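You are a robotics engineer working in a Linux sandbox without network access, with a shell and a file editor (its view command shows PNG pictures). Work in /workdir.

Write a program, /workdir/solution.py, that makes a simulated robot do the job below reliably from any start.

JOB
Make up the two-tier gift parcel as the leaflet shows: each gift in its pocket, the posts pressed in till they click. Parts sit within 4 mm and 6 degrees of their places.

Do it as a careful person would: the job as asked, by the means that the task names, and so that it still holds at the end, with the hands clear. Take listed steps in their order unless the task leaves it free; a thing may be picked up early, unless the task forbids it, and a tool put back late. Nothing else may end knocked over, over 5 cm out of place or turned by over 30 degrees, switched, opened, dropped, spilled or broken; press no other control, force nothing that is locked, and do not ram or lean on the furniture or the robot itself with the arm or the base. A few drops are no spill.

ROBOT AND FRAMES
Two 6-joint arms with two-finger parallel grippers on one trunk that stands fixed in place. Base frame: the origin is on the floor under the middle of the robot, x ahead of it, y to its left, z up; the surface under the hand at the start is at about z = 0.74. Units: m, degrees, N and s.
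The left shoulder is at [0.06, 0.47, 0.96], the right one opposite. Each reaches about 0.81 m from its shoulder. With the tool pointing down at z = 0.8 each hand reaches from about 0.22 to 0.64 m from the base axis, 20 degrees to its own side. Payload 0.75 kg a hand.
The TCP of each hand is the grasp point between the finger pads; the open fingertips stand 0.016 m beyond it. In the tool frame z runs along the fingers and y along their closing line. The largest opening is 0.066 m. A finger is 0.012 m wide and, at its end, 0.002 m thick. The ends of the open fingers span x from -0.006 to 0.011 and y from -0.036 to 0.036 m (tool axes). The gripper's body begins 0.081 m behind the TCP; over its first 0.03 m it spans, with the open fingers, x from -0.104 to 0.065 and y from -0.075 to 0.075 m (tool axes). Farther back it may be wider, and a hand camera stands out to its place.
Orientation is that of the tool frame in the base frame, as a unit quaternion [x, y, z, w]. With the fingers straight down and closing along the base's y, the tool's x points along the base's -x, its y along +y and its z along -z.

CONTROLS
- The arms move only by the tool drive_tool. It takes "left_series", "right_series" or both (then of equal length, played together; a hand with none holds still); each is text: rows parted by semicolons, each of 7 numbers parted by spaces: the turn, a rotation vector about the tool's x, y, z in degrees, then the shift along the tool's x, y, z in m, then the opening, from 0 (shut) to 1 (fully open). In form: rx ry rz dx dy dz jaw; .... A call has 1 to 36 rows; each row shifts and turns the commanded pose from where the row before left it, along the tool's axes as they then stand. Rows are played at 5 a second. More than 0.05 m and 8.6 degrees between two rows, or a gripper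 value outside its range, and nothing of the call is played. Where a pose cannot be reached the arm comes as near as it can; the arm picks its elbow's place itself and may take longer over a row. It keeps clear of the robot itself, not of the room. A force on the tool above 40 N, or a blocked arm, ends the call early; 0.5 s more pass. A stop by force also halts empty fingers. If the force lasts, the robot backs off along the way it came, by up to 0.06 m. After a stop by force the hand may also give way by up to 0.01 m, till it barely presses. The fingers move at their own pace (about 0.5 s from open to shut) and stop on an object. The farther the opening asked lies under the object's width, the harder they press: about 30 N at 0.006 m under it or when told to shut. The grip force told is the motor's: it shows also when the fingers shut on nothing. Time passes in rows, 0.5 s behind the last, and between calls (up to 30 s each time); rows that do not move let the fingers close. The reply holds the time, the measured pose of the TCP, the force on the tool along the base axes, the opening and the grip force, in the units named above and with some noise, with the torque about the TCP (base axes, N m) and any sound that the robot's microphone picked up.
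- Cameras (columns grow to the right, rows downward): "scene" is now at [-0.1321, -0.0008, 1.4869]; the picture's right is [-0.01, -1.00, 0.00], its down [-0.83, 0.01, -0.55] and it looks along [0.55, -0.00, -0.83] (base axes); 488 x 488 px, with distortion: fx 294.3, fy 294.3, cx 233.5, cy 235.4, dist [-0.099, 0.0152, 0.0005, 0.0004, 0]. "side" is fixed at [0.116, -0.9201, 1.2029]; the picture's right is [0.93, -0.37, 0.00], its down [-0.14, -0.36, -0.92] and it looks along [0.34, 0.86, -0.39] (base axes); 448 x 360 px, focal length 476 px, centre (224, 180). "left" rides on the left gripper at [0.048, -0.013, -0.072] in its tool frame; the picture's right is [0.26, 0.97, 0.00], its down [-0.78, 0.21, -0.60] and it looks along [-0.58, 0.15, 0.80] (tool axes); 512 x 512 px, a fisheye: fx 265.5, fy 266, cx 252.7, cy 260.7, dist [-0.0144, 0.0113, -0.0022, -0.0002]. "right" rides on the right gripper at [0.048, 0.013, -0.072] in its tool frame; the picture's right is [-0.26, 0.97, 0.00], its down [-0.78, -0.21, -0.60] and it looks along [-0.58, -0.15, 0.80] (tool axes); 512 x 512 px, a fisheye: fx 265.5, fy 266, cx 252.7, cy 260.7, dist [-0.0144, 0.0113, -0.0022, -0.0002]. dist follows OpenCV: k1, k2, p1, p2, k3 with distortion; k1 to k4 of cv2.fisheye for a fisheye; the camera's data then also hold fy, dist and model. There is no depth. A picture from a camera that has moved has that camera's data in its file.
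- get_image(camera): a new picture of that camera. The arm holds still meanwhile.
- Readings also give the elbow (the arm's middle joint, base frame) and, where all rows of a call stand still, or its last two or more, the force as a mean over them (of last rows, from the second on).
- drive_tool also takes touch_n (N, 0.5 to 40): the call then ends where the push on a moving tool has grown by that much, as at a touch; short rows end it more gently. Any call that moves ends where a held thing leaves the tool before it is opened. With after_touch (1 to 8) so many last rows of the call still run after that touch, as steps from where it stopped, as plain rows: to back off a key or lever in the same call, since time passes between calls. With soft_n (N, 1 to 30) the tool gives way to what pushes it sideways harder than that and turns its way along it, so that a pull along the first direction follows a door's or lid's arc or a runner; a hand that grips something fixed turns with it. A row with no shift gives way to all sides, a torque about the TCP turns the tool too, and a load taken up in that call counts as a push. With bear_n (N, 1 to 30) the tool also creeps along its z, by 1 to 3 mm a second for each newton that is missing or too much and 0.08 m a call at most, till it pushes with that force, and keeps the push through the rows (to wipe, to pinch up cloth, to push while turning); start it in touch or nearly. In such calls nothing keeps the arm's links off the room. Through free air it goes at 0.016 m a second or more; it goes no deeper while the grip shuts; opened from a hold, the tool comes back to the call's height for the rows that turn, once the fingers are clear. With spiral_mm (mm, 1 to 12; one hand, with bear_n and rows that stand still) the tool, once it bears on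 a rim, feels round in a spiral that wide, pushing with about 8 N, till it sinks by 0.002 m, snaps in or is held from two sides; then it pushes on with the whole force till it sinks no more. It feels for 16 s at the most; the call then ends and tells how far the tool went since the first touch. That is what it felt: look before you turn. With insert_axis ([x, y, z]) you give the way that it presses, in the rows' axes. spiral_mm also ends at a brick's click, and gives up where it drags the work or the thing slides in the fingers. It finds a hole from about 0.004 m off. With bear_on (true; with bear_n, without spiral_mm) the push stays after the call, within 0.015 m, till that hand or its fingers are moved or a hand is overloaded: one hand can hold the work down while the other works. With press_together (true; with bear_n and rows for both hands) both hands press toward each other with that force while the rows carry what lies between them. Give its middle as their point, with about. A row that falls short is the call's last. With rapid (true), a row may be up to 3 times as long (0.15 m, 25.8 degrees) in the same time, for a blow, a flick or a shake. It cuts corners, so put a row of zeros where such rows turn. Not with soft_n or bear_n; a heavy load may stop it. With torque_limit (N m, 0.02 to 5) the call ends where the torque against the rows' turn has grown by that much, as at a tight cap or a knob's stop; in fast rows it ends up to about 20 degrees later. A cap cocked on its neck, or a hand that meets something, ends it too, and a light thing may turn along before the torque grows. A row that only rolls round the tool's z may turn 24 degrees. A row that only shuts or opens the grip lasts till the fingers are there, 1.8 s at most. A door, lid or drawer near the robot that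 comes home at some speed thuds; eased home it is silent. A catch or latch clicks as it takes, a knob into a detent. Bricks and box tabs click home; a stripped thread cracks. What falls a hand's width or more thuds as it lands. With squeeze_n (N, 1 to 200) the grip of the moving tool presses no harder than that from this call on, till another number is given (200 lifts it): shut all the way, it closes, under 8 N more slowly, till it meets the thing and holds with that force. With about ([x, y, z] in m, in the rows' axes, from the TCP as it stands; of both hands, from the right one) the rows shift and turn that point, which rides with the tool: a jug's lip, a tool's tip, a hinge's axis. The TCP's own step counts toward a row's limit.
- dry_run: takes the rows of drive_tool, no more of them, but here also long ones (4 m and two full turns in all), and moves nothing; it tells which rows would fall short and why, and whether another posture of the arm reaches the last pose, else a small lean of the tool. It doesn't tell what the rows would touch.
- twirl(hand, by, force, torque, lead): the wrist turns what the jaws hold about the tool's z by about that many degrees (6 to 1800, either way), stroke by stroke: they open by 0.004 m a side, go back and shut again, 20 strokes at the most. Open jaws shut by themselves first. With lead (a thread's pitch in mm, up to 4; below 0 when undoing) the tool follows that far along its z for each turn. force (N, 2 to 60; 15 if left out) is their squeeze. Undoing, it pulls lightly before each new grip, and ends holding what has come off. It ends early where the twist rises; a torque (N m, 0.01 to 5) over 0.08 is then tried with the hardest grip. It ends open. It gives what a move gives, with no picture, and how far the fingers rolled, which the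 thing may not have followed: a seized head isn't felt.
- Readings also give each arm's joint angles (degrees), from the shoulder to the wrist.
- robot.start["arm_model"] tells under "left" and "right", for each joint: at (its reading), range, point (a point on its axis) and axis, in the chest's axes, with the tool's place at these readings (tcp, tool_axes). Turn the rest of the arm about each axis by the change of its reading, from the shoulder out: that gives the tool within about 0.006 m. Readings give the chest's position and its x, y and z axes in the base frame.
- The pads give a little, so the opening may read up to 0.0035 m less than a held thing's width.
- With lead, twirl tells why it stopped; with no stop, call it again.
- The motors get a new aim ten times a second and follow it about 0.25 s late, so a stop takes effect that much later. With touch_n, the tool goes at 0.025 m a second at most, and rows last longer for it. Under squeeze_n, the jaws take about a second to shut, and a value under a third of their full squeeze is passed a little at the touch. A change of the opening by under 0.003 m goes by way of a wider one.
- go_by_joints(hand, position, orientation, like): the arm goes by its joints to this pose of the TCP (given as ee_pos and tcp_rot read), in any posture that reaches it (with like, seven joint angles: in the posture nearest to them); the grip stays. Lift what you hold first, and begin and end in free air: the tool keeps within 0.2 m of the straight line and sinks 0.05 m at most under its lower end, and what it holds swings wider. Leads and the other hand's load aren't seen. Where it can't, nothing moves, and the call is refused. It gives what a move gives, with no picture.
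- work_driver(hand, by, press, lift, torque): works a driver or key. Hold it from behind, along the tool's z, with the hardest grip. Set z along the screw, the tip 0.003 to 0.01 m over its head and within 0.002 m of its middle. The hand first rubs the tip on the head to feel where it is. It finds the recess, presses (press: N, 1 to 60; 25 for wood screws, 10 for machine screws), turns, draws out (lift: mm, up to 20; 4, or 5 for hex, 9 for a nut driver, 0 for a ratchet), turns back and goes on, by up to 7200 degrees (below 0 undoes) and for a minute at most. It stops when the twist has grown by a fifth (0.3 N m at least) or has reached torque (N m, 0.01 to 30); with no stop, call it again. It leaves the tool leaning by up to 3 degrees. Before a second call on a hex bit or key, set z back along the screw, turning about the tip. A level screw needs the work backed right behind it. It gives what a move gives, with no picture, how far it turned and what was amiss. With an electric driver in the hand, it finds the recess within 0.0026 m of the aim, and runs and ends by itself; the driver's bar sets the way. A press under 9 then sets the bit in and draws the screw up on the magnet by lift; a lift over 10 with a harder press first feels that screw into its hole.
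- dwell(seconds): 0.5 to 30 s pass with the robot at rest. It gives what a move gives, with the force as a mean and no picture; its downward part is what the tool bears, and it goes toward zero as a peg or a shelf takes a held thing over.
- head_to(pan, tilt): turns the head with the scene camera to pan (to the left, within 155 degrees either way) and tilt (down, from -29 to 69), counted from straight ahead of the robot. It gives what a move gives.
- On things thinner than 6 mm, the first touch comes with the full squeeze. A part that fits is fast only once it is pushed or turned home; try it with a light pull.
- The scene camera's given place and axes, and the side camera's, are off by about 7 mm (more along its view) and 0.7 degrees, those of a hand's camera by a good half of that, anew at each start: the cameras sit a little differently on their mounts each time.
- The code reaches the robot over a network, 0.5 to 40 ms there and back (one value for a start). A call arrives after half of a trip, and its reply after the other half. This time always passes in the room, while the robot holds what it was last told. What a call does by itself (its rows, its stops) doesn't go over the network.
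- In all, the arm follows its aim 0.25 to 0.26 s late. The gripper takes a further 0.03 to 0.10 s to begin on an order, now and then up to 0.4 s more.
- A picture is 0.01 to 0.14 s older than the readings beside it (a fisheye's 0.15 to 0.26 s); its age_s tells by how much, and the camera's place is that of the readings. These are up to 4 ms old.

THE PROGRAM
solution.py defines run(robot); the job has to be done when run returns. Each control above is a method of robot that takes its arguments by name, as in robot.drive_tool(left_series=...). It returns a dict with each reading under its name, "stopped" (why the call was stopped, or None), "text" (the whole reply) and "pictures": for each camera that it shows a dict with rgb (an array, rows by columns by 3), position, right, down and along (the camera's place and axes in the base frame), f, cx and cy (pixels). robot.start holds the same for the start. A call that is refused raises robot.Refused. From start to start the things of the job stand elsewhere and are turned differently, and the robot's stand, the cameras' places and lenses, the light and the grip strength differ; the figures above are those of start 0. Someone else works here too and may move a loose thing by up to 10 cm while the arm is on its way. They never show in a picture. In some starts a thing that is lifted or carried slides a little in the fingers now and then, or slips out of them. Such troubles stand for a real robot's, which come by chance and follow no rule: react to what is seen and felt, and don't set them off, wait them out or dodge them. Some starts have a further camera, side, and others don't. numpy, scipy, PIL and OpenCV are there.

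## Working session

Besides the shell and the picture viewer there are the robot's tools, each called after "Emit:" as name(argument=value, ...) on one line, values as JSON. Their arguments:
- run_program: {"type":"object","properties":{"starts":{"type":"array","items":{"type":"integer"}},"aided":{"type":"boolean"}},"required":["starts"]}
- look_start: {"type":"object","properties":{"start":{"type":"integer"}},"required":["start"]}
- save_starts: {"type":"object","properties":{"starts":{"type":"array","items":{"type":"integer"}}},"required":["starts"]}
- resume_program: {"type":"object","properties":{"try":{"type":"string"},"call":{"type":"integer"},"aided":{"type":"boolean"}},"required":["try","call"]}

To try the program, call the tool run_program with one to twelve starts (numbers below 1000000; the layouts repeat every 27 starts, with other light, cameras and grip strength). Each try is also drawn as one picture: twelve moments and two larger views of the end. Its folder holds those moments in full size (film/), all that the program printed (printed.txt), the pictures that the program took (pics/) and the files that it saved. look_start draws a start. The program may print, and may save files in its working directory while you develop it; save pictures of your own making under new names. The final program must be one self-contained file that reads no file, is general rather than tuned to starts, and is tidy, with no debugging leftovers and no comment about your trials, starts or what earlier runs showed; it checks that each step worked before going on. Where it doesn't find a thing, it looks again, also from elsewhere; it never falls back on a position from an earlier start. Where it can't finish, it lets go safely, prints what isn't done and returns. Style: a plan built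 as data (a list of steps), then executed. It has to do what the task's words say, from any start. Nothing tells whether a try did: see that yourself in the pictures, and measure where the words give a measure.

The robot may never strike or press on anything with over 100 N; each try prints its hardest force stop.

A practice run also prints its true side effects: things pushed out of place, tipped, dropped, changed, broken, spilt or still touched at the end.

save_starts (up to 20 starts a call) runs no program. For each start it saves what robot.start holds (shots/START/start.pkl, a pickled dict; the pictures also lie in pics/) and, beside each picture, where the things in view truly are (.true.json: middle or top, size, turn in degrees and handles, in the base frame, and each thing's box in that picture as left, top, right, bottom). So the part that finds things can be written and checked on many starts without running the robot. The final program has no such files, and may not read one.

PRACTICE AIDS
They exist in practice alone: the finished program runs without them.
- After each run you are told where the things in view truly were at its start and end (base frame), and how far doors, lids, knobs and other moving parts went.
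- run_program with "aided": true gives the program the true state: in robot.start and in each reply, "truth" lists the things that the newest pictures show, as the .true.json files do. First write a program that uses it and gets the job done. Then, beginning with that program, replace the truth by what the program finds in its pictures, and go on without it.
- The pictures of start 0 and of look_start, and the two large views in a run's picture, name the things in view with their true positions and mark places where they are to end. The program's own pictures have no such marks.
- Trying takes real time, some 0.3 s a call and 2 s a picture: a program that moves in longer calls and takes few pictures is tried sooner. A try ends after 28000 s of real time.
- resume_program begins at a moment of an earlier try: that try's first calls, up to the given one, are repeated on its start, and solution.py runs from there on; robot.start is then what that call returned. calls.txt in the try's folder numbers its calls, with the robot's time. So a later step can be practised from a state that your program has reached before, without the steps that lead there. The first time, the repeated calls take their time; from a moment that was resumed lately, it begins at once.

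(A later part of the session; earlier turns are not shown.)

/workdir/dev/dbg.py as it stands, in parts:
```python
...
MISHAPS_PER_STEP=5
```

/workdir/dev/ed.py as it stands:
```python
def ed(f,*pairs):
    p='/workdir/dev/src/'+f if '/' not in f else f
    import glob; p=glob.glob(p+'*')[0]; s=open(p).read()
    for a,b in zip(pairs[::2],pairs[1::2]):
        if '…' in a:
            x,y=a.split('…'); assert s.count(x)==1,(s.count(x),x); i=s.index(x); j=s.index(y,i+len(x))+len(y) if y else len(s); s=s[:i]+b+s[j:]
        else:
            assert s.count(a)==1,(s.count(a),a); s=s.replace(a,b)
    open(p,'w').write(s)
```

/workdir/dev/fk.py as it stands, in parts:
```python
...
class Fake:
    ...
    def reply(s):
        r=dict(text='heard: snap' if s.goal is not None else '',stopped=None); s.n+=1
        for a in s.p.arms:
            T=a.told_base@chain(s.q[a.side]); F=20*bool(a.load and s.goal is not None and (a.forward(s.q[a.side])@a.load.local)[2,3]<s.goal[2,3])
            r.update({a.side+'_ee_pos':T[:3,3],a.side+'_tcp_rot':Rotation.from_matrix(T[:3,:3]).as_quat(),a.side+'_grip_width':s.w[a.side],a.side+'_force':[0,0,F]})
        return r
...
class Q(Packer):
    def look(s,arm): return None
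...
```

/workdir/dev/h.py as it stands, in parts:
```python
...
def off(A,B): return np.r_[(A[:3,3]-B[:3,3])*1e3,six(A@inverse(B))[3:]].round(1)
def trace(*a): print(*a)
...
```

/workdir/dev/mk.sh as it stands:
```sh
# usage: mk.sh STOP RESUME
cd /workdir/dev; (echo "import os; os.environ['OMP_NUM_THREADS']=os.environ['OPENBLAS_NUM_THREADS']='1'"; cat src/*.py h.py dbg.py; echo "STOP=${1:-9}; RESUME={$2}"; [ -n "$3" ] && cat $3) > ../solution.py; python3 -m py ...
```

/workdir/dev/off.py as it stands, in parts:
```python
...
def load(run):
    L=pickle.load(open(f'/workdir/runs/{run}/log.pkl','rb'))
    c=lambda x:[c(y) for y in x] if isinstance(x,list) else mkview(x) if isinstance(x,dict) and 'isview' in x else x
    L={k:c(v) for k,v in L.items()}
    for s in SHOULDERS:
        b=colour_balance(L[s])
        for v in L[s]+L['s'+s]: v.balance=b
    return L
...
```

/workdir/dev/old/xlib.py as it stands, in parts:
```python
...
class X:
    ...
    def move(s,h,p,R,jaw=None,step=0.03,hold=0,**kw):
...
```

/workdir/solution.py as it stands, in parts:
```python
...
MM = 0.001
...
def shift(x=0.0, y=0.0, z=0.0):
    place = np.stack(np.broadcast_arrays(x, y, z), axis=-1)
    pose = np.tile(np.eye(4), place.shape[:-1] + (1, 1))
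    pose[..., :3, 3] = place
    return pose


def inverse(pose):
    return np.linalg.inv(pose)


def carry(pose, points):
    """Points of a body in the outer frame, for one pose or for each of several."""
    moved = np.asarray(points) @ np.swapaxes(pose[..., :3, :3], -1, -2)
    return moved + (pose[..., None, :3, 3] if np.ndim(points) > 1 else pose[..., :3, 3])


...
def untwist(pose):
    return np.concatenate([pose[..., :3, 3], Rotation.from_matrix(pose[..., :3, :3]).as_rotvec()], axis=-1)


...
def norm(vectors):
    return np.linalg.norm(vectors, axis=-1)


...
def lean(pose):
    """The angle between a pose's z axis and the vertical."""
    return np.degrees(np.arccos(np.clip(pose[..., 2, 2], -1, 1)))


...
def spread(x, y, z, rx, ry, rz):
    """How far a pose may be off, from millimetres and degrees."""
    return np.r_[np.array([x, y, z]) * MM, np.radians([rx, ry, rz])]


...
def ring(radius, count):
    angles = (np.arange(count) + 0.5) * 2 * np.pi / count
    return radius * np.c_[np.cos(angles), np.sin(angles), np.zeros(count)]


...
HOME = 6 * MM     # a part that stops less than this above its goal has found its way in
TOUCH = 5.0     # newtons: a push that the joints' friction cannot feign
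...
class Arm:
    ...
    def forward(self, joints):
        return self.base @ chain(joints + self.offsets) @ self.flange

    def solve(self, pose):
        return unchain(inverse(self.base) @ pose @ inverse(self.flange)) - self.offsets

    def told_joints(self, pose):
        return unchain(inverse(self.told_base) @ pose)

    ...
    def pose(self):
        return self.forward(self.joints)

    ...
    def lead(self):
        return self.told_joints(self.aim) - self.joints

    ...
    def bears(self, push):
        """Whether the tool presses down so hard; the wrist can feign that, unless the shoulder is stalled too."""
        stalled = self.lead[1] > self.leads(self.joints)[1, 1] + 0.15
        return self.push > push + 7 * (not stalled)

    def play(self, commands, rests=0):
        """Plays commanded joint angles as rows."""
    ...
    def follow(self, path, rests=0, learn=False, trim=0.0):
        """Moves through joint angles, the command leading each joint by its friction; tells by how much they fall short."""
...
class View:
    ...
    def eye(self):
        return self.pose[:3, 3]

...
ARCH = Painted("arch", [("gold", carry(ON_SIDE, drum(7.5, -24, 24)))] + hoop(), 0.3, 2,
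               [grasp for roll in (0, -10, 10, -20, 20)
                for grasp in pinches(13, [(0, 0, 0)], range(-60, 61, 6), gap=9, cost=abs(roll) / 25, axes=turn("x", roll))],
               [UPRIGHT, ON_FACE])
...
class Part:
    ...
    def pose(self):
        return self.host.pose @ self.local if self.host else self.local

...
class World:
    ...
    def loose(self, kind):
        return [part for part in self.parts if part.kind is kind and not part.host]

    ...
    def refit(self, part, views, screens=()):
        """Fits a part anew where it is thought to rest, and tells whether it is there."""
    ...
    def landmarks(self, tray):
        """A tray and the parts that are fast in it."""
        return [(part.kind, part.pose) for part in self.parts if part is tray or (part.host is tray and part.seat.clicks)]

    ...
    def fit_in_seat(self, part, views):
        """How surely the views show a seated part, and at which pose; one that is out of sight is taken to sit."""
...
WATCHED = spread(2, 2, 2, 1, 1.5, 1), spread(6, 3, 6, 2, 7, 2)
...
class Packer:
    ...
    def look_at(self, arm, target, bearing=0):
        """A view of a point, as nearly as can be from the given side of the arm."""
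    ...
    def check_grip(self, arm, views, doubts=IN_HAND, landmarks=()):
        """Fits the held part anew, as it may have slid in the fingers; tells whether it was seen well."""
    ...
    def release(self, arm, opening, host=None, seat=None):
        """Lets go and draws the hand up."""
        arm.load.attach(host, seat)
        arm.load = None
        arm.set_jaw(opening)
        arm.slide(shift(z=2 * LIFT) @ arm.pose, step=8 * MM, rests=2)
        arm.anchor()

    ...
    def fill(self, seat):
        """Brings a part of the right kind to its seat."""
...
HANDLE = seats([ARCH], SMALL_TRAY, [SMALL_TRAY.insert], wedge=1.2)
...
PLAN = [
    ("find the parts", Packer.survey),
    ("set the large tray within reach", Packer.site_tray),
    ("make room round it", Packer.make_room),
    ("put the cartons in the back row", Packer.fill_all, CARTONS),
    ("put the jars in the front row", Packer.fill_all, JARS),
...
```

```bash
cd /workdir/dev; cp -r src src_047; cat > e1.py <<'EOF'
from ed import ed
ed('d_', '    def land(self, goal, depth, push=TOUCH, wedge=0.0):…        return error[2]\n', '''    def miss(self, goal, mark):
        """How far the load is from its goal, measured at a mark on the goal, and how each joint changes that."""
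        marks = self.forward(self.joints + np.r_[np.zeros((1, 6)), 0.1 * np.eye(6)]) @ self.load.local @ inverse(goal) @ mark
        errors = np.c_[marks[:, :3, 3] - mark[:3, 3], untwist(marks @ inverse(mark))[:, 3:]]
        return errors[0], (errors[1:] - errors[0]).T / 0.1

    def creep(self, slopes, weights, wanted, drop):
        """One small step: the shoulder lowers the load, while the other joints shift and turn it as wanted."""
        weighted = (slopes - np.outer(slopes[:, 1] / slopes[2, 1], slopes[2])).T * weights
        change = np.linalg.solve(weighted @ weighted.T + RELUCTANCE ** 2, weighted @ (wanted * weights))
        change[1] = max(-(drop + slopes[2] @ change) / slopes[2, 1], 0)
        self.play(self.told_joints(self.aim) + change)

    def land(self, goal, depth, push=TOUCH, lowest=-8 * MM):
        """Lowers the load to its goal, which lies a depth below a rim, till it meets the push or is lowest.

        On the way, the point at which it will meet the rim is trimmed. Where it bears on the rim, it is
        eased off and set a little aside. Tells how far above the goal it has stopped.
        """
        corners = carry(goal, self.load.kind.corners) - goal[:3, 3]
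        foot = shift(z=corners[:, 2].min()) @ goal
        half_length = norm(corners[:, :2]).max() if self.load.kind.turns else 0.0
        weights, patience = np.array([1, 1, 0, 0.01, 0.01, half_length]) / (0.1 * MM), 8
        nudges = np.r_[np.zeros((1, 6)), np.c_[ring(0.8 * MM, 5), ring(0.007, 5)[:, [2, 2, 1]]][[0, 2, 4, 1, 3]]]
        for _ in range(90):
            error, slopes = self.miss(goal, foot)
            height, arc = error[2] - depth, slopes[:, 1] / slopes[2, 1]
            astray = error - arc * max(height, 0) - nudges[0]
            trace('   land h%.1f'%(height*1e3),astray[:2]*1e3,np.degrees(astray[3:]),'F',self.reply[self.side+'_force'],self.lead[1:3])  #D
            if error[2] < lowest:
                break
            if self.bears(push - self.load.kind.weight):
                if not depth or error[2] < HOME or len(nudges) == 1:
                    break
                trace('  peck h%.1f'%(height*1e3),error[:2]*1e3,'%.1f'%np.degrees(error[5]))  #D
                self.follow(self.joints + np.outer([2, 3, 3, 2], [0, MM / slopes[2, 1], 0, 0, 0, 0]))
                nudges, patience = nudges[1:], 6
            elif height < -3 * MM:
                self.creep(slopes, weights, arc * 3 * MM - 0.15 * astray, 3 * MM)
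            else:
                wait = depth > 0 and 0 < height < 4 * MM and norm(astray * weights) > 5.5 and patience > 0
                patience -= wait
                self.creep(slopes, weights, -0.6 * astray, 0.0 if wait else 2 * MM)
        return error[2]

    def wedge(self, goal, angle):
        """Turns a load whose two legs hang in holes till they lie against opposite walls, so that it cannot lean."""
        for share in 0.5, 0.5, 0, 0:
            error, slopes = self.miss(goal, goal)
            trace('   wedge',error[:3]*1e3,np.degrees(error[3:]),'F',self.reply[self.side+'_force'],self.lead)  #D
            wanted = np.r_[-0.5 * error[:5], np.radians(share * angle)]
            self.creep(slopes, np.array([1, 1, 0, 0.01, 0.01, 0.1]) / (0.1 * MM), wanted, 0.0)
''',
'SHOULDERS = {', 'RELUCTANCE = np.diag([3.0, 1.0, 6.0, 2.5, 1.0, 1.0])      # of each joint, to be used for fine steps\nSHOULDERS = {')
ed('j_', "short = arm.land(goal, seat.depth, TOUCH + attempt, seat.wedge)", "short = arm.land(goal, seat.depth, TOUCH + attempt, (4 if seat.wedge else -8) * MM)",
'''        self.release(arm, move.grasp.opening, tray, seat)
        part.local = local
''','''        if seat.wedge:
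            arm.wedge(goal, seat.wedge)
            trace('  WEDGED',off(part.pose,goal),arm.lead)  #D
        part.pose = goal
        self.release(arm, move.grasp.opening, tray, seat)
''',
'wedge=1.2','wedge=3.2',
'SURVEY = {','ROLLING = spread(2, 2, 2, 3, 1.5, 1), spread(6, 3, 6, 9, 7, 2)\nSURVEY = {',
"            if not self.check_grip(arm, views, WATCHED, self.world.landmarks(tray))", "            doubts = ROLLING if arm.load.kind is ARCH else WATCHED\n            if not self.check_grip(arm, views, doubts, self.world.landmarks(tray))")
ed('h_', "# the turn at each step down that sets its legs against the walls, so that it cannot lean", "# the turn that sets its legs against the walls of their holes")
EOF
python3 e1.py
cat > x6.py <<'EOF'
def exp(p):
    W=p.world; seat=HANDLE[0]; part=W.loose(ARCH)[0]; W.sits=lambda *a:True
    for i in range(8):
        p.whim=1.0; p.fill(seat); p.whim=0
        V=[p.look(p.arms[1])]; W.fit_in_seat(part,V); V=[v for s in(-45,45) for v in p.look_at(p.arms[1],part.host.pose[:3,3],s)]; W.refit(part.host,V); s,T=W.fit_in_seat(part,V)
        tr={t['name']:t for t in p.link.robot.get_image(camera='scene')['truth']}
        print('MEASURED',off(T,part.pose),[{k:v for k,v in t.items() if k in('tilt','yaw','middle','centre','center','position')} for n,t in tr.items() if part.kind.name in n or 'small rattan' in n])
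        part.local,part.host,part.seat=T,None,None
    del W.sits
PLAN[1:]=[('exp',exp)]; MISHAPS_PER_STEP=.1
EOF
sh mk.sh 99 ""; python3 fk.py 042_start123:751 3 2>&1 | tail -8; sh mk.sh 99 "" x6.py; cat ../runs/041_start10/solution.py 2>/dev/null | grep -n "^STOP"; grep -n RESUME dbg.py h.py
```

```text
042_start123:751 calls 70 5s [ -87.  -22.   27.  -29.   25. -102.] [ 62.  47. 106.  45. 109.  87.] [] []
3 calls 513 33s [-84. -22.  26. -69.  20. -89.] [ 75.  64. 144.  34. 112. 158.] [] []
2259:STOP=99; RESUME={}
dbg.py:24:        st=os.getcwd().split('_start')[-1]; tr,n=RESUME[int(st)]; CALLS[0]=n
```

Emit:
run_program(starts=[10,111,136,143], aided=true)

```text
start 10: the program ran to its end; ended at 699 s after 427 calls; force stops 0; side effects: none; picture: runs/048_start10/film.png
truly, at the start (base frame, m): large rattan tray middle [0.436, 0.006, 0.756], turned -91.0 degrees; tea carton middle [0.722, 0.337, 0.778], turned -40.0 degrees; coffee carton middle [0.407, 0.509, 0.778], turned -114.0 degrees; date carton middle [0.559, 0.491, 0.778], turned -125.0 degrees; small jam jar middle [0.304, 0.432, 0.776], turned -113.0 degrees; small honey jar middle [0.576, 0.183, 0.776], turned -64.0 degrees; small jam jar middle [0.408, 0.304, 0.776], turned -85.0 degrees; small honey jar middle [0.398, 0.227, 0.776], turned -7.0 degrees; small rattan tray middle [0.337, -0.3, 0.764], turned -90.0 degrees; sweet carton middle [0.422, 0.386, 0.775], turned -88.0 degrees; sweet carton middle [0.589, -0.063, 0.767], turned -87.0 degrees; sweet carton middle [0.638, 0.256, 0.767], turned 137.0 degrees; sweet carton middle [0.475, 0.207, 0.775], turned 74.0 degrees; sweet carton middle [0.493, 0.322, 0.775], turned 125.0 degrees; greeting sign middle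 [0.457, -0.395, 0.771], turned -90.0 degrees; rattan arch middle [0.552, -0.3, 0.8], turned -90.0 degrees
truly, at the end (base frame, m): large rattan tray middle [0.436, 0.006, 0.756], turned -91.0 degrees; tea carton middle [0.722, 0.337, 0.778], turned -40.0 degrees; coffee carton middle [0.407, 0.509, 0.778], turned -114.0 degrees; date carton middle [0.559, 0.491, 0.778], turned -125.0 degrees; small jam jar middle [0.304, 0.432, 0.776], turned -113.0 degrees; small honey jar middle [0.576, 0.183, 0.776], turned -64.0 degrees; small jam jar middle [0.408, 0.304, 0.776], turned -85.0 degrees; small honey jar middle [0.398, 0.227, 0.776], turned -7.0 degrees; small rattan tray middle [0.343, -0.299, 0.764], turned -75.0 degrees; sweet carton middle [0.422, 0.386, 0.775], turned -88.0 degrees; sweet carton middle [0.589, -0.063, 0.767], turned -87.0 degrees; sweet carton middle [0.638, 0.256, 0.767], turned 137.0 degrees; sweet carton middle [0.475, 0.207, 0.775], turned 74.0 degrees; sweet carton middle [0.493, 0.322, 0.775], turned 125.0 degrees; greeting sign middle [0.457, -0.395, 0.771], turned -90.0 degrees; rattan arch middle [0.343, -0.298, 0.806], turned -74.0 degrees

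start 111: the program ran to its end; ended at 697 s after 413 calls; force stops 0; side effects: none; picture: runs/048_start111/film.png
truly, at the start (base frame, m): large rattan tray middle [0.479, 0.063, 0.756], turned 83.0 degrees; tea carton middle [0.585, 0.467, 0.786], turned 31.0 degrees; coffee carton middle [0.631, 0.381, 0.786], turned -102.0 degrees; date carton middle [0.603, 0.303, 0.786], turned 40.0 degrees; small jam jar middle [0.477, 0.378, 0.776], turned 121.0 degrees; small honey jar middle [0.509, 0.253, 0.776], turned 170.0 degrees; small jam jar middle [0.414, 0.56, 0.768], turned 89.0 degrees; small honey jar middle [0.626, 0.182, 0.768], turned -6.0 degrees; small rattan tray middle [0.367, -0.306, 0.764], turned 103.0 degrees; sweet carton middle [0.33, 0.581, 0.767], turned -168.0 degrees; sweet carton middle [0.299, 0.503, 0.767], turned 80.0 degrees; sweet carton middle [0.702, 0.485, 0.767], turned -143.0 degrees; sweet carton middle [0.33, 0.057, 0.767], turned 94.0 degrees; sweet carton middle [0.631, 0.053, 0.767], turned -54.0 degrees; greeting sign middle [0.502, -0.343, 0.771], turned -90.0 degrees; rattan arch middle [0.597, -0.248, 0.8], turned -90.0 degrees
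truly, at the end (base frame, m): large rattan tray middle [0.479, 0.063, 0.756], turned 83.0 degrees; tea carton middle [0.585, 0.467, 0.786], turned 31.0 degrees; coffee carton middle [0.631, 0.381, 0.786], turned -102.0 degrees; date carton middle [0.603, 0.303, 0.786], turned 40.0 degrees; small jam jar middle [0.477, 0.378, 0.776], turned 121.0 degrees; small honey jar middle [0.509, 0.253, 0.776], turned 170.0 degrees; small jam jar middle [0.414, 0.56, 0.768], turned 89.0 degrees; small honey jar middle [0.626, 0.182, 0.768], turned -6.0 degrees; small rattan tray middle [0.363, -0.308, 0.764], turned 116.0 degrees; sweet carton middle [0.33, 0.581, 0.767], turned -168.0 degrees; sweet carton middle [0.299, 0.503, 0.767], turned 80.0 degrees; sweet carton middle [0.702, 0.485, 0.767], turned -143.0 degrees; sweet carton middle [0.33, 0.057, 0.767], turned 94.0 degrees; sweet carton middle [0.631, 0.053, 0.767], turned -54.0 degrees; greeting sign middle [0.502, -0.343, 0.771], turned -90.0 degrees; rattan arch middle [0.363, -0.308, 0.806], turned -63.0 degrees

start 136: the program ran to its end; ended at 722 s after 441 calls; force stops 0; side effects: none; picture: runs/048_start136/film.png
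truly, at the start (base frame, m): large rattan tray middle [0.42, -0.095, 0.756], turned 88.0 degrees; tea carton middle [0.455, 0.093, 0.786], turned 18.0 degrees; coffee carton middle [0.661, 0.307, 0.783], turned 156.0 degrees; date carton middle [0.632, 0.01, 0.778], turned -21.0 degrees; small jam jar middle [0.35, 0.331, 0.776], turned -32.0 degrees; small honey jar middle [0.513, 0.426, 0.768], turned 55.0 degrees; small jam jar middle [0.513, 0.182, 0.776], turned 116.0 degrees; small honey jar middle [0.689, 0.197, 0.768], turned -95.0 degrees; small rattan tray middle [0.387, -0.4, 0.764], turned -90.0 degrees; sweet carton middle [0.392, 0.399, 0.767], turned 34.0 degrees; sweet carton middle [0.7, 0.365, 0.767], turned -177.0 degrees; sweet carton middle [0.658, 0.077, 0.767], turned -14.0 degrees; sweet carton middle [0.336, 0.162, 0.775], turned -46.0 degrees; sweet carton middle [0.335, 0.094, 0.775], turned -87.0 degrees; greeting sign middle [0.507, -0.495, 0.771], turned -90.0 degrees; rattan arch middle [0.602, -0.4, 0.8], turned -90.0 degrees
truly, at the end (base frame, m): large rattan tray middle [0.42, -0.095, 0.756], turned 88.0 degrees; tea carton middle [0.455, 0.093, 0.786], turned 18.0 degrees; coffee carton middle [0.661, 0.307, 0.783], turned 156.0 degrees; date carton middle [0.632, 0.01, 0.778], turned -21.0 degrees; small jam jar middle [0.35, 0.331, 0.776], turned -32.0 degrees; small honey jar middle [0.513, 0.426, 0.768], turned 55.0 degrees; small jam jar middle [0.513, 0.182, 0.776], turned 116.0 degrees; small honey jar middle [0.689, 0.197, 0.768], turned -95.0 degrees; small rattan tray middle [0.38, -0.402, 0.764], turned -80.0 degrees; sweet carton middle [0.392, 0.399, 0.767], turned 34.0 degrees; sweet carton middle [0.7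, 0.365, 0.767], turned -177.0 degrees; sweet carton middle [0.658, 0.077, 0.767], turned -14.0 degrees; sweet carton middle [0.336, 0.162, 0.775], turned -46.0 degrees; sweet carton middle [0.335, 0.094, 0.775], turned -87.0 degrees; greeting sign middle [0.507, -0.495, 0.771], turned -90.0 degrees; rattan arch middle [0.38, -0.402, 0.806], turned -79.0 degrees

start 143: the program ran to its end; ended at 726 s after 432 calls; force stops 0; side effects: none; picture: runs/048_start143/film.png
truly, at the start (base frame, m): large rattan tray middle [0.482, -0.095, 0.756], turned -90.0 degrees; tea carton middle [0.506, 0.423, 0.778], turned -78.0 degrees; coffee carton middle [0.602, 0.415, 0.778], turned -69.0 degrees; date carton middle [0.597, 0.227, 0.786], turned 71.0 degrees; small jam jar middle [0.35, 0.18, 0.776], turned 79.0 degrees; small honey jar middle [0.516, 0.154, 0.776], turned 84.0 degrees; small jam jar middle [0.696, 0.156, 0.768], turned 92.0 degrees; small honey jar middle [0.536, 0.218, 0.776], turned 90.0 degrees; small rattan tray middle [0.419, -0.422, 0.764], turned -85.0 degrees; sweet carton middle [0.451, 0.277, 0.775], turned -27.0 degrees; sweet carton middle [0.691, 0.307, 0.767], turned -114.0 degrees; sweet carton middle [0.376, 0.308, 0.775], turned -53.0 degrees; sweet carton middle [0.342, -0.072, 0.767], turned 175.0 degrees; sweet carton middle [0.619, 0.016, 0.767], turned 176.0 degrees; greeting sign middle [0.5, -0.497, 0.771], turned -87.0 degrees; rattan arch middle [0.59, -0.397, 0.8], turned -87.0 degrees
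truly, at the end (base frame, m): large rattan tray middle [0.482, -0.095, 0.756], turned -90.0 degrees; tea carton middle [0.506, 0.423, 0.778], turned -78.0 degrees; coffee carton middle [0.602, 0.415, 0.778], turned -69.0 degrees; date carton middle [0.597, 0.227, 0.786], turned 71.0 degrees; small jam jar middle [0.35, 0.18, 0.776], turned 79.0 degrees; small honey jar middle [0.516, 0.154, 0.776], turned 84.0 degrees; small jam jar middle [0.696, 0.156, 0.768], turned 92.0 degrees; small honey jar middle [0.536, 0.218, 0.776], turned 90.0 degrees; small rattan tray middle [0.41, -0.422, 0.764], turned -76.0 degrees; sweet carton middle [0.451, 0.277, 0.775], turned -27.0 degrees; sweet carton middle [0.691, 0.307, 0.767], turned -114.0 degrees; sweet carton middle [0.376, 0.308, 0.775], turned -53.0 degrees; sweet carton middle [0.342, -0.072, 0.767], turned 175.0 degrees; sweet carton middle [0.619, 0.016, 0.767], turned 176.0 degrees; greeting sign middle [0.5, -0.497, 0.771], turned -87.0 degrees; rattan arch middle [0.412, -0.422, 0.806], turned -76.0 degrees
```

```bash
cd /workdir/runs; for d in 048_start*; do echo == $d; grep -a "LANDED arch\|WEDGED\|MEASURED\|TEXT\|Could\|peck" $d/out.txt | sed "s/'middle'//g; s/'tilt'/t/g; s/'yaw'/y/g; s/[{}:,]//g" | cut -c1-160 | awk '/peck/{printf "p"; next} /LANDED/{printf "%s ", $4; next} /WEDGED/{sub(/WEDGED/,""); sub(/\] \[.*/,"]"); printf "%s", $0; next} {print}' | tr -s ' '; done
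```

```text
== 048_start10
2.5 [-0.2 -0.1 1.5 -0.9 0.7 2.1]MEASURED [ 0.6 -0. 0.4 0.5 -0.1 0.3] ['centre' [0.337 -0.3 0.764] y -89.0 t 0 'centre' [0.337 -0.3 0.806] y -89.0 t 0]
3.6 [ 0.2 -0.1 2.8 -0.5 -0.1 2.3]MEASURED [ 0.3 -0.2 0.5 0.3 0.2 0.5] ['centre' [0.337 -0.3 0.764] y -87.0 t 0 'centre' [0.337 -0.3 0.806] y -87.0 t 0]
0.6 [ 0.2 0.5 0.5 -0.4 -0.4 2.7]MEASURED [ 0.8 -0.1 0.9 0.4 -0. 0.5] ['centre' [0.34 -0.3 0.764] y -85.0 t 0 'centre' [0.34 -0.3 0.806] y -85.0 t 0]
1.3 [ 0.3 -0.4 1.3 -0.1 -0. 2. ]MEASURED [ 0.6 -0.1 0.8 0.6 -0.1 0.6] ['centre' [0.34 -0.3 0.764] y -84.0 t 0 'centre' [0.34 -0.3 0.806] y -83.0 t 0]
2.5 [ 0.5 -0.1 2.3 -0.3 0.1 2.1]MEASURED [ 0.5 -0.5 0.7 0.1 0.2 0.6] ['centre' [0.341 -0.3 0.764] y -82.0 t 0 'centre' [0.341 -0.3 0.806] y -81.0 t 0]
3.1 [ 0. -0.1 2. -0.6 0.2 2.4]MEASURED [ 0.7 -0.1 0.7 0.2 0.3 0.5] ['centre' [0.341 -0.3 0.764] y -80.0 t 0 'centre' [0.341 -0.3 0.806] y -79.0 t 0]
3.8 [ 0.5 -0.1 3. -0.1 0.2 2.6]MEASURED [ 0.6 -0.2 0.7 0.1 0.1 0.5] ['centre' [0.342 -0.3 0.764] y -78.0 t 0 'centre' [0.342 -0.3 0.806] y -77.0 t 0]
3.9 [ 0.3 0.2 2.6 -0.2 0.2 2.5]MEASURED [0.7 0.3 0.7 0.2 0.4 1. ] ['centre' [0.343 -0.299 0.764] y -75.0 t 0 'centre' [0.343 -0.298 0.806] y -74.0 t 0]
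== 048_start111
1.5 [ 0.2 0. 1. -0.1 -0.4 2. ]MEASURED [ 0.2 0.7 0.7 -0.4 0.3 0.3] ['centre' [0.367 -0.306 0.764] y 104.0 t 0 'centre' [0.367 -0.306 0.806] y -75.0 t 0]
1.3 [ 0.4 -0.1 1.3 -0.5 0.4 1.6]MEASURED [ 0.3 -0.2 0.4 -0.1 0.2 0. ] ['centre' [0.367 -0.306 0.764] y 105.0 t 0 'centre' [0.367 -0.307 0.806] y -75.0 t 0]
3.9 [ 0.3 0.6 3.1 -0.5 0.7 2.6]MEASURED [ 0.3 0.3 0.5 -0.2 0.2 0.4] ['centre' [0.367 -0.306 0.764] y 107.0 t 0 'centre' [0.366 -0.307 0.806] y -73.0 t 0]
3.1 [-0.2 0.3 1.8 0.1 0.1 2.7]MEASURED [ 0.3 -0.3 0.7 0.1 -0.1 0.4] ['centre' [0.366 -0.307 0.764] y 110.0 t 0 'centre' [0.366 -0.307 0.806] y -70.0 t 0]
1.8 [ 0.1 -0.2 1.4 -0.2 0.4 1.8]MEASURED [ 0.1 -0.1 0.4 -0.1 0. -0. ] ['centre' [0.364 -0.307 0.764] y 110.0 t 0 'centre' [0.364 -0.308 0.806] y -70.0 t 0]
2.6 [ 0.4 -0.3 2.2 -0.4 0.3 2. ]MEASURED [ 0.4 0.1 0.6 0. -0.1 -0.1] ['centre' [0.364 -0.308 0.764] y 112.0 t 0 'centre' [0.364 -0.308 0.806] y -68.0 t 0]
3.6 [-0. -0.2 2.6 -0.2 0.7 2.3]MEASURED [ 0.2 0.2 0.4 -0.2 -0.1 -0. ] ['centre' [0.363 -0.309 0.764] y 114.0 t 0 'centre' [0.363 -0.309 0.806] y -66.0 t 0]
3.3 [ 0.3 0.2 2.3 -0.3 0.3 2.8]MEASURED [-0.1 0.4 0.5 0.1 0. 0.4] ['centre' [0.363 -0.308 0.764] y 116.0 t 0 'centre' [0.363 -0.308 0.806] y -63.0 t 0]
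== 048_start136
2.0 [ 1.3 -0.2 1.4 0. 0.9 1.5]MEASURED [ 2.3 -0.1 0.2 -0.5 0.8 0.3] ['centre' [0.386 -0.4 0.764] y -90.0 t 0 'centre' [0.387 -0.401 0.806] y -89.0 t 2]
2.8 [ 0.6 -0.1 1.4 -0.1 1.2 2.1]MEASURED [-0. -0.6 0. -0.2 0.4 0.5] ['centre' [0.385 -0.401 0.764] y -88.0 t 0 'centre' [0.385 -0.402 0.806] y -88.0 t 0]
1.5 [ 1. 0.3 1.2 -0. 0.9 1.2]MEASURED [ 0.2 -0.3 -0. -0.1 -0. 0. ] ['centre' [0.384 -0.401 0.764] y -88.0 t 0 'centre' [0.384 -0.401 0.806] y -88.0 t 0]
3.5 [ 0.4 -0.3 2.3 -0.2 0.6 2.1]MEASURED [-0.1 0.1 -0. -0.5 0.2 0.2] ['centre' [0.384 -0.401 0.764] y -87.0 t 0 'centre' [0.384 -0.402 0.806] y -86.0 t 0]
3.9 [ 0.6 0.8 2.6 -0. 1.2 2.7]MEASURED [ 0.1 0.4 0. -0.4 0.2 0.1] ['centre' [0.383 -0.401 0.764] y -85.0 t 0 'centre' [0.383 -0.401 0.806] y -84.0 t 0]
2.3 [ 1.4 0.2 2. -0.2 1.6 1.7]MEASURED [ 2.6 0.2 1.1 -0.6 0.2 -0.4] ['centre' [0.382 -0.401 0.764] y -84.0 t 0 'centre' [0.384 -0.402 0.806] y -84.0 t 2]
3.7 [-0.2 -0.2 2.4 -0. 1.3 2.5]MEASURED [ 1.2 0.1 0.6 -0.7 0.1 -0.1] ['centre' [0.38 -0.402 0.764] y -82.0 t 0 'centre' [0.381 -0.402 0.806] y -82.0 t 1]
3.9 [ 0.7 0.2 2.8 -0.4 1. 2.6]MEASURED [ 0. 0.2 0. -0.5 0.3 0.5] ['centre' [0.38 -0.402 0.764] y -80.0 t 0 'centre' [0.38 -0.402 0.806] y -79.0 t 0]
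== 048_start143
2.6 [ 0.4 0.1 2.1 -0. 0.9 2.1]MEASURED [ 0.2 0.2 -0.2 0.2 0.3 0.2] ['centre' [0.417 -0.422 0.764] y -84.0 t 0 'centre' [0.417 -0.421 0.806] y -84.0 t 0]
1.8 [ 0.2 0.3 1. -0. -0.3 2.7]MEASURED [ 0.3 0.1 -0.4 -0.1 0.5 0.8] ['centre' [0.418 -0.421 0.764] y -82.0 t 0 'centre' [0.418 -0.421 0.806] y -81.0 t 0]
3.0 [ 0.7 -0.7 2.4 -0.4 0.5 2. ]MEASURED [ 0. -0.5 0.2 0.1 0.7 0.5] ['centre' [0.417 -0.422 0.764] y -80.0 t 0 'centre' [0.417 -0.422 0.806] y -80.0 t 0]
2.0 [ 0.4 -0.6 1.2 0. 1.3 2. ]MEASURED [-0.1 0. 0. -0.1 0.5 0.5] ['centre' [0.416 -0.421 0.764] y -79.0 t 0 'centre' [0.416 -0.421 0.806] y -79.0 t 0]
1.7 [ 0.3 -1.3 0. 0.1 1.3 1.7]MEASURED [ 0.1 -0. -0.1 -0.4 0.5 0.4] ['centre' [0.415 -0.421 0.764] y -78.0 t 0 'centre' [0.415 -0.422 0.806] y -78.0 t 0]
0.8 [ 0.3 -0.1 -0.1 -0.2 1.2 1.5]MEASURED [0. 0.4 0. 0.3 0.5 0.5] ['centre' [0.414 -0.422 0.764] y -78.0 t 0 'centre' [0.414 -0.421 0.806] y -78.0 t 0]
1.7 [ 0.3 0.1 0.3 -0.1 0.5 2. ]MEASURED [1.5 0.9 0.6 0. 1. 0.6] ['centre' [0.413 -0.422 0.764] y -77.0 t 0 'centre' [0.414 -0.421 0.806] y -77.0 t 2]
3.5 [ 0.8 -0.1 1.9 -0. 1. 1.9]MEASURED [1.9 0.2 0.8 0.2 1. 0.5] ['centre' [0.41 -0.422 0.764] y -76.0 t 0 'centre' [0.412 -0.422 0.806] y -76.0 t 2]
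```

```bash
cd /workdir/dev; cat src/a_* src/b_* src/c_* src/e_* | grep -v '#D$'
```

```text
"""Makes up the two-tier gift parcel of the leaflet.

Lengths are in metres and angles in degrees; a pose is a 4 x 4 matrix in the base frame.
"""
import contextlib
import copy
import functools
import itertools
from collections import Counter
from dataclasses import dataclass, replace

import cv2
import numpy as np
from scipy.optimize import least_squares
from scipy.spatial import ConvexHull, cKDTree
from scipy.spatial.transform import Rotation

cv2.setNumThreads(1)

MM = 0.001
TABLE = 0.74


class Trouble(Exception):
    """A step did not work."""


class Shifted(Trouble):
    """A part is a little away from where a move was planned for."""


# ---------------------------------------------------------------- geometry

def turn(axis, degrees):
    """Poses turned about axis 'x', 'y' or 'z'."""
    angle = np.radians(degrees)
    i, j = {"x": (1, 2), "y": (2, 0), "z": (0, 1)}[axis]
    pose = np.tile(np.eye(4), np.shape(angle) + (1, 1))
    pose[..., i, i] = pose[..., j, j] = np.cos(angle)
    pose[..., j, i] = np.sin(angle)
    pose[..., i, j] = -np.sin(angle)
    return pose


def shift(x=0.0, y=0.0, z=0.0):
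    place = np.stack(np.broadcast_arrays(x, y, z), axis=-1)
    pose = np.tile(np.eye(4), place.shape[:-1] + (1, 1))
    pose[..., :3, 3] = place
    return pose


def inverse(pose):
    return np.linalg.inv(pose)


def carry(pose, points):
    """Points of a body in the outer frame, for one pose or for each of several."""
    moved = np.asarray(points) @ np.swapaxes(pose[..., :3, :3], -1, -2)
    return moved + (pose[..., None, :3, 3] if np.ndim(points) > 1 else pose[..., :3, 3])


def twist(vector):
    """The pose given by a shift and a rotation vector in radians."""
    pose = np.eye(4)
    pose[:3, :3] = cv2.Rodrigues(np.array(vector[3:], float))[0]
    pose[:3, 3] = vector[:3]
    return pose


def untwist(pose):
    return np.concatenate([pose[..., :3, 3], Rotation.from_matrix(pose[..., :3, :3]).as_rotvec()], axis=-1)


def between(start, goal, count):
    """Poses in even steps from the start to the goal."""
    change = untwist(inverse(start) @ goal)
    return np.array([start @ twist(change * step / count) for step in range(1, count + 1)])


def norm(vectors):
    return np.linalg.norm(vectors, axis=-1)


def unit(vectors):
    return vectors / np.maximum(norm(vectors), 1e-12)[..., None]


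def angle_between(a, b):
    cosine = ((a[..., :3, :3] * b[..., :3, :3]).sum((-1, -2)) - 1) / 2
    return np.degrees(np.arccos(np.clip(cosine, -1, 1)))


def lean(pose):
    """The angle between a pose's z axis and the vertical."""
    return np.degrees(np.arccos(np.clip(pose[..., 2, 2], -1, 1)))


def heading(vector):
    return np.degrees(np.arctan2(vector[..., 1], vector[..., 0]))


def level(pose):
    return shift(*pose[:3, 3]) @ turn("z", heading(pose[:3, 0]))


def grid(*axes):
    return np.stack(np.meshgrid(*axes, indexing="ij"), axis=-1).reshape(-1, len(axes))


def spread(x, y, z, rx, ry, rz):
    """How far a pose may be off, from millimetres and degrees."""
    return np.r_[np.array([x, y, z]) * MM, np.radians([rx, ry, rz])]


def first(pair):
    return pair[0]


def peaks(values, places, count, apart):
    """The places of the highest values, no two of them close together."""
    values, found = values.copy(), []
    while len(found) < count and np.isfinite(values).any():
        found.append(places[values.argmax()])
        values[norm(places - found[-1]) < apart] = -np.inf
    return found


# ---------------------------------------------------------------- shapes, given in millimetres

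def block(xs, ys, zs):
    return grid(xs, ys, zs) * MM


def ring(radius, count):
    angles = (np.arange(count) + 0.5) * 2 * np.pi / count
    return radius * np.c_[np.cos(angles), np.sin(angles), np.zeros(count)]


def drum(radius, low, high, sides=16):
    return np.vstack([ring(radius, sides) + [0, 0, z] for z in (low, high)]) * MM


def pierces(planes, eye, points, margin=0.0, beyond=1.0):
    """Whether the sight lines to the points pass through a convex piece."""
    start = planes[:, :3] @ eye + planes[:, 3] - margin
    slope = (points - eye) @ planes[:, :3].T
    crossing = -start / np.where(abs(slope) < 1e-12, 1e-12, slope)
    enter = np.where(slope < 0, crossing, 0).max(-1)
    leave = np.where(slope < 0, beyond, crossing).min(-1)
    return np.maximum(enter, 0) < np.minimum(leave, beyond)


class Solid:
    """A body made of convex pieces, each given by its corners."""

    def __init__(self, *pieces, pitch=3 * MM):
        self.pieces, self.corners, self.planes, samples = pieces, np.vstack(pieces), [], []
        for index, corners in enumerate(pieces):
            hull = ConvexHull(corners)
            self.planes.append(np.unique(hull.equations.round(7), axis=0))
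            for face, neighbours in enumerate(hull.neighbors):
                for other in neighbours[neighbours > face]:
                    normals = hull.equations[[face, other], :3]
                    if normals[0] @ normals[1] < 0.9999:
                        a, b = corners[np.intersect1d(hull.simplices[face], hull.simplices[other])]
                        count = max(1, round(norm(b - a) / pitch))
                        samples += [np.r_[a + (b - a) * (k + 0.5) / count, unit(b - a), normals.ravel(), index]
                                    for k in range(count)]
        self.points, self.tangents, self.one_side, self.other_side, piece = np.split(np.array(samples), [3, 6, 9, 12], 1)
        self.piece, self.radius = piece[:, 0].astype(int), norm(self.corners).max()

    def distance(self, points):
        """About how far outside the body the points lie."""
        return np.min([(points @ planes[:, :3].T + planes[:, 3]).max(-1) for planes in self.planes], axis=0)

    def surface(self, pitch):
        """Points all over the body's surface."""
        shares = grid(np.linspace(0, 1, 31), np.linspace(0, 1, 31))
        shares = np.c_[shares, 1 - shares.sum(1)][shares.sum(1) <= 1]
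        points = np.vstack([self.corners, self.points, *(shares @ corners[face] for corners in self.pieces
                                                         for face in ConvexHull(corners).simplices)])
        points = points[self.distance(points) > -0.5 * MM]
        return points[np.unique(np.round(points / pitch) @ [1e6, 1e3, 1], return_index=True)[1]]

    def hides(self, eye, points, margin):
        sight = points - eye
        nearest = np.clip(-(sight @ eye) / (norm(sight) ** 2 + 1e-12), 0, 1)
        hidden = norm(eye + nearest[:, None] * sight) < self.radius + 2 * margin
        if hidden.any():
            hidden[hidden] = np.any([pierces(planes, eye, points[hidden], margin) for planes in self.planes], axis=0)
        return hidden

    def outline(self, eye):
        """Points on the silhouette, with tangents, outward directions and the piece of each."""
        sight = eye - self.points
        rim = np.flatnonzero((sight * self.one_side).sum(1) * (sight * self.other_side).sum(1) < 0)
        for index, planes in enumerate(self.planes):
            rim = rim[(self.piece[rim] == index) | ~pierces(planes, eye, self.points[rim], -0.1 * MM, beyond=9.0)]
        return self.points[rim], self.tangents[rim], (self.one_side + self.other_side)[rim], self.piece[rim]


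def hidden(eye, points, bodies):
    """Which of the points lie behind bodies, which are pairs of a solid and its pose."""
    behind = np.zeros(len(points), bool)
    for solid, pose in bodies:
        back = inverse(pose)
        behind[~behind] = solid.hides(carry(back, eye), carry(back, points[~behind]), 2.2 * MM)
    return behind


def finger(side):
    """The tip and the root of a finger of the shut hand."""
    sections = [block(xs, side * np.array(ys), [z]) for xs, ys, z in (
        ((-1.5, 8), (0, 3.1), 15.6), ((-16, 16), (0, 19), -20), ((-30, 30), (0, 29), -47), ((-24, 24), (0, 29), -70))]
    return Solid(np.vstack(sections[:2]), np.vstack(sections[1:]))


FINGERS = {side: finger(side) for side in (-1, 1)}
RAIL = Solid(block((-38, 25), (-78, 78), (-100, -68)), pitch=6 * MM)
HAND_BODY = Solid(*RAIL.pieces, block((-108, -38), (-25, 25), (-135, -85)), block((25, 68), (-34, 34), (-105, -58)),
                  drum(45, -245, -100, 12), pitch=8 * MM)
FINGER_SKIN, BODY_SKIN = FINGERS[1].surface(7 * MM), HAND_BODY.surface(16 * MM)
PAD_MIDDLE = 2.4 * MM


def fingers_at(tool, width):
    return [(solid, tool @ shift(y=side * width / 2)) for side, solid in FINGERS.items()]


def finger_skin(openings):
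    """Points on both fingers, for one opening or for each of several."""
    half = FINGER_SKIN + np.multiply.outer(openings, [[0, 0.5, 0]])
    return np.concatenate([half, half * [1, -1, 1]], axis=-2)


class FingerTips:
    """The edges of the open fingertips as the hand's own camera sees them."""

    EDGES = (((8.0, 3.1, 15.6), (15.1, 18.9, -20), (0, 1, 0.5), 14),
             ((8.0, 0, 15.6), (-1.5, 0, 15.6), (0, 0, 1), 6),
             ((-1.5, 0, 15.6), (-14.7, 3.7, -20), (-1, -1, 0), 14))
    SWELL = 0.001

    def __init__(self, width):
        self.width = width

    def outline(self, eye):
        rows = [np.array([(point + [0, self.width / 2 / MM, 0]) * MM, unit(np.subtract(b, a)), out]) * [1, side, 1]
                for side in (-1, 1) for a, b, out, count in self.EDGES
                for point in np.linspace(a, b, count + 4)[2:-2]]
        return *np.swapaxes(rows, 0, 1), np.zeros(len(rows), int)

    def contrast(self, view, profiles, kinds):
        backdrop = np.median(view.rgb[100:400, 100:400].mean(-1))
        return across(profiles).mean(-1), np.clip(3 * profiles[:, 4:].mean(-1) / backdrop - 1.2, 0.05, 1)


# ---------------------------------------------------------------- pictures

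GAMMA = 2.2
ERRING_ALIKE = 12       # so many neighbouring edge points share their error
VIEW_DOUBT = spread(2.5, 2.5, 1.5, 0.4, 0.4, 0.5)


def across(profiles):
    """The change of light over two pixels along profiles sampled every half pixel, in grey levels."""
    light = profiles ** GAMMA
    return (light[:, 4:] - light[:, :-4]) / (GAMMA * (profiles.mean(1, keepdims=True) + 10) ** (GAMMA - 1))


def greenness(rgb):
    red, green, blue = np.moveaxis(rgb, -1, 0)
    return np.clip(((green - red) / (green + 10) - 0.1) / 0.12, 0, 1) * (green > blue)


def sample(image, pixels):
    flat = pixels.reshape(-1, 2).astype(np.float32)
    padded = np.pad(flat, ((0, 1024 - len(flat) % 1024), (0, 0))).reshape(-1, 1024, 2)
    values = cv2.remap(image, padded, None, cv2.INTER_LINEAR).reshape(-1, *image.shape[2:])
    return values[:len(flat)].reshape(pixels.shape[:-1] + image.shape[2:]).astype(np.float32)


class View:
    """A picture and the place of its camera."""

    def __init__(self, picture, arm=None):
        light = cv2.GaussianBlur(picture["rgb"].astype(np.float32) ** GAMMA, (0, 0), 0.6)
        self.rgb = np.round(light ** (1 / GAMMA)).astype(np.uint8)
        self.focal = np.array([picture["f"], picture.get("fy", picture["f"])])
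        self.centre = np.array([picture["cx"], picture["cy"]])
        self.bend = picture.get("dist", np.zeros(4))
        self.fisheye = picture.get("model") == "fisheye"
        self.pose, self.tool, self.balance = camera_pose(picture), None, 1.0
        if arm:
            self.joints, self.width = arm.told_joints(self.pose @ inverse(arm.told_mount)), arm.width
            self.attach(arm)
        self.maps = {}

    def open(self):
        """1 for the pixels that show the room and not the camera's own hand."""
        mask = np.uint8(self.frames(np.dstack(np.indices(self.rgb.shape[:2])[::-1])))
        for solid, pose in self.own_hand()[1:]:
            for index in range(len(solid.pieces)):
                pixels = self.project(carry(pose, solid.points[solid.piece == index]))
                cv2.fillConvexPoly(mask, cv2.convexHull(np.int32(pixels)), 0)
        return cv2.erode(mask, np.ones((7, 7)))

    def painted(self, paint, printed=False):
        """From 0 to 255, how much each pixel looks like the paint, or like print on it."""
        if (paint, printed) not in self.maps:
            like = np.uint8(likeness(self.rgb, paint, self.balance) * 255)
            brush = cv2.getStructuringElement(cv2.MORPH_ELLIPSE, (19, 19))
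            self.maps[paint, printed] = cv2.morphologyEx(cv2.morphologyEx(like, cv2.MORPH_OPEN, np.ones((3, 3))), cv2.MORPH_CLOSE, brush) if printed else like
        return self.maps[paint, printed]

    def attach(self, arm):
        """Places the camera by the arm's calibration."""
        self.tool = arm.forward(self.joints)
        self.pose, self.balance = self.tool @ arm.mount, arm.balance

    def moved(self, change):
        view = copy.copy(self)
        view.tool, view.pose = change @ self.tool, change @ self.pose
        return view

    @property
    def eye(self):
        return self.pose[:3, 3]

    def project(self, points):
        local = (points - self.eye) @ self.pose[:3, :3]
        aside = np.hypot(local[..., 0], local[..., 1]) + 1e-12
        angle = np.arctan2(aside, local[..., 2])
        radius = np.minimum(angle, 1.6) if self.fisheye else np.tan(np.minimum(angle, 1.0))
        terms = self.bend[3::-1] if self.fisheye else self.bend[1::-1]
        radius = radius * np.polyval([*terms, 1.0], radius ** 2)
        return local[..., :2] * (radius / aside)[..., None] * self.focal + self.centre

    def frames(self, pixels):
        inside = ((pixels > 3) & (pixels < np.array(self.rgb.shape[1::-1]) - 4)).all(-1)
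        return inside & (norm((pixels - self.centre) / self.focal) < 1.04) if self.fisheye else inside

    def own_hand(self):
        """The pieces of the hand that carries the camera, with their poses."""
        return [] if self.tool is None else [(RAIL, self.tool), *fingers_at(self.tool, self.width)]

    def sees(self, points, bodies):
        seen = self.frames(self.project(points))
        seen[seen] = ~hidden(self.eye, points[seen], bodies)
        return seen


@dataclass
class Fit:
    pose: np.ndarray
    information: np.ndarray     # about a twist at the pose's origin, along the axes that the fit was given
    matched: int                # edge points that lie where the pose puts them
    expected: int               # edge points in sight
    views: list                 # as placed by the landmarks

    @property
    def quality(self):
        return self.matched / (self.expected + 10)


def find_edges(view, shape, pose, reach, bodies):
    """Seeks the shape's outline near where the pose puts it: model points, pixels, normals and weights."""
    points, tangents, outward, kinds = shape.outline(carry(inverse(pose), view.eye))
    seen = view.sees(carry(pose, points), bodies)
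    points, tangents, outward, kinds = points[seen], tangents[seen], outward[seen], kinds[seen]
    pixels, along, out = view.project(carry(pose, np.array([points, points + 1e-4 * tangents, points + 1e-4 * outward])))
    normals = unit((along - pixels)[:, ::-1] * [-1, 1])
    normals *= np.sign(((out - pixels) * normals).sum(1))[:, None]
    steps = np.arange(-reach - 3, reach + 3.1, 0.5)
    strength, trust = shape.contrast(view, sample(view.rgb, pixels[:, None] + normals[:, None] * steps[:, None]), kinds)
    before, middle, after, steps = strength[:, 3:-5], strength[:, 4:-4], strength[:, 5:-3], steps[6:-6]
    merit = (middle >= before) * (middle >= after) * (middle > 6) * np.sqrt(abs(middle)) * trust[:, 4:-4]
    best = np.arange(len(points)), (merit * np.exp(-0.3 * (steps / reach) ** 2)).argmax(1)
    curve = np.minimum(before[best] - 2 * middle[best] + after[best], -1e-6)
    away = steps[best[1]] + 0.25 * (before[best] - after[best]) / curve
    weights = np.clip(merit[best] / 4, 0, 1)
    return points, pixels + normals * np.where(weights > 0, away, 0)[:, None], normals, weights


def linearise(view, shape, pose, frame, reach, bodies):
    """For each edge point in sight: its weight, its miss in pixels, and how a twist in the frame moves it."""
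    others = [body for body in bodies if body[0] is not shape or norm((body[1] - pose)[:3, 3]) > 0.025]
    points, found, normals, weights = find_edges(view, shape, pose, reach, others)
    places = carry(pose, points)
    moved = (view.project(places + np.r_[np.zeros((1, 3)), frame[:3, :3].T * 1e-5][:, None]) * normals).sum(-1)
    slope = (moved[1:] - moved[0]).T / 1e-5
    return weights, (found * normals).sum(1) - moved[0], np.c_[slope, np.cross((places - frame[:3, 3]) @ frame[:3, :3], slope)]


def fit(shape, guess, views, doubt, reaches=(7, 4, 2, 2), bodies=(), axes=np.eye(4), landmarks=()):
    """Fits a pose to the edges in the views. The guess is off by about `doubt` along the given axes.

    Further unknowns are by how many pixels light and blur swell the outline and, where there are
    landmarks (shapes at known poses), how far each view is off.
    """
    frame = axes.copy()
    frame[:3, 3] = guess[:3, 3]
    firmness = ERRING_ALIKE / np.r_[doubt, shape.SWELL, np.tile(VIEW_DOUBT, len(views) if landmarks else 0)] ** 2
    change, pose, drifts = np.zeros(len(firmness)), guess, [np.eye(4)] * len(views)
    for reach in reaches:
        rows = []
        for (index, view), (each, place) in itertools.product(enumerate(views), [(shape, pose), *landmarks]):
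            weights, misses, slope = linearise(view, each, drifts[index] @ place, frame, reach, [*bodies, *view.own_hand()])
            slopes = np.zeros((len(slope), len(change)))
            slopes[:, :7] = np.c_[slope, np.ones(len(slope))] * (place is pose)
            if landmarks:
                slopes[:, 7 + 6 * index:13 + 6 * index] = slope
            rows.append((weights, misses, slopes))
        (weights, misses, slopes), step = map(np.concatenate, zip(*rows)), np.zeros(len(change))
        for scale in reach / np.array([1.5, 2, 3, 4, 4, 4]):
            left = misses - slopes @ step
            weighted = slopes.T * weights / (0.25 + 0.25 * (left / scale) ** 2)
            information = weighted @ slopes
            step = np.linalg.solve(information + np.diag(firmness), weighted @ misses - change * firmness)
        change = change + step
        pose = frame @ twist(change[:6]) @ inverse(frame) @ guess
        drifts = [frame @ twist(drift) @ inverse(frame) for drift in change[7:].reshape(-1, 6)] or drifts
    own = slopes[:, 6] > 0
    return Fit(pose, information[:6, :6], int(((weights > 0.25) & (abs(left) < 1.2) & own).sum()), int(own.sum()),
               [view.moved(inverse(drift)) for view, drift in zip(views, drifts)] if landmarks else views)
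```

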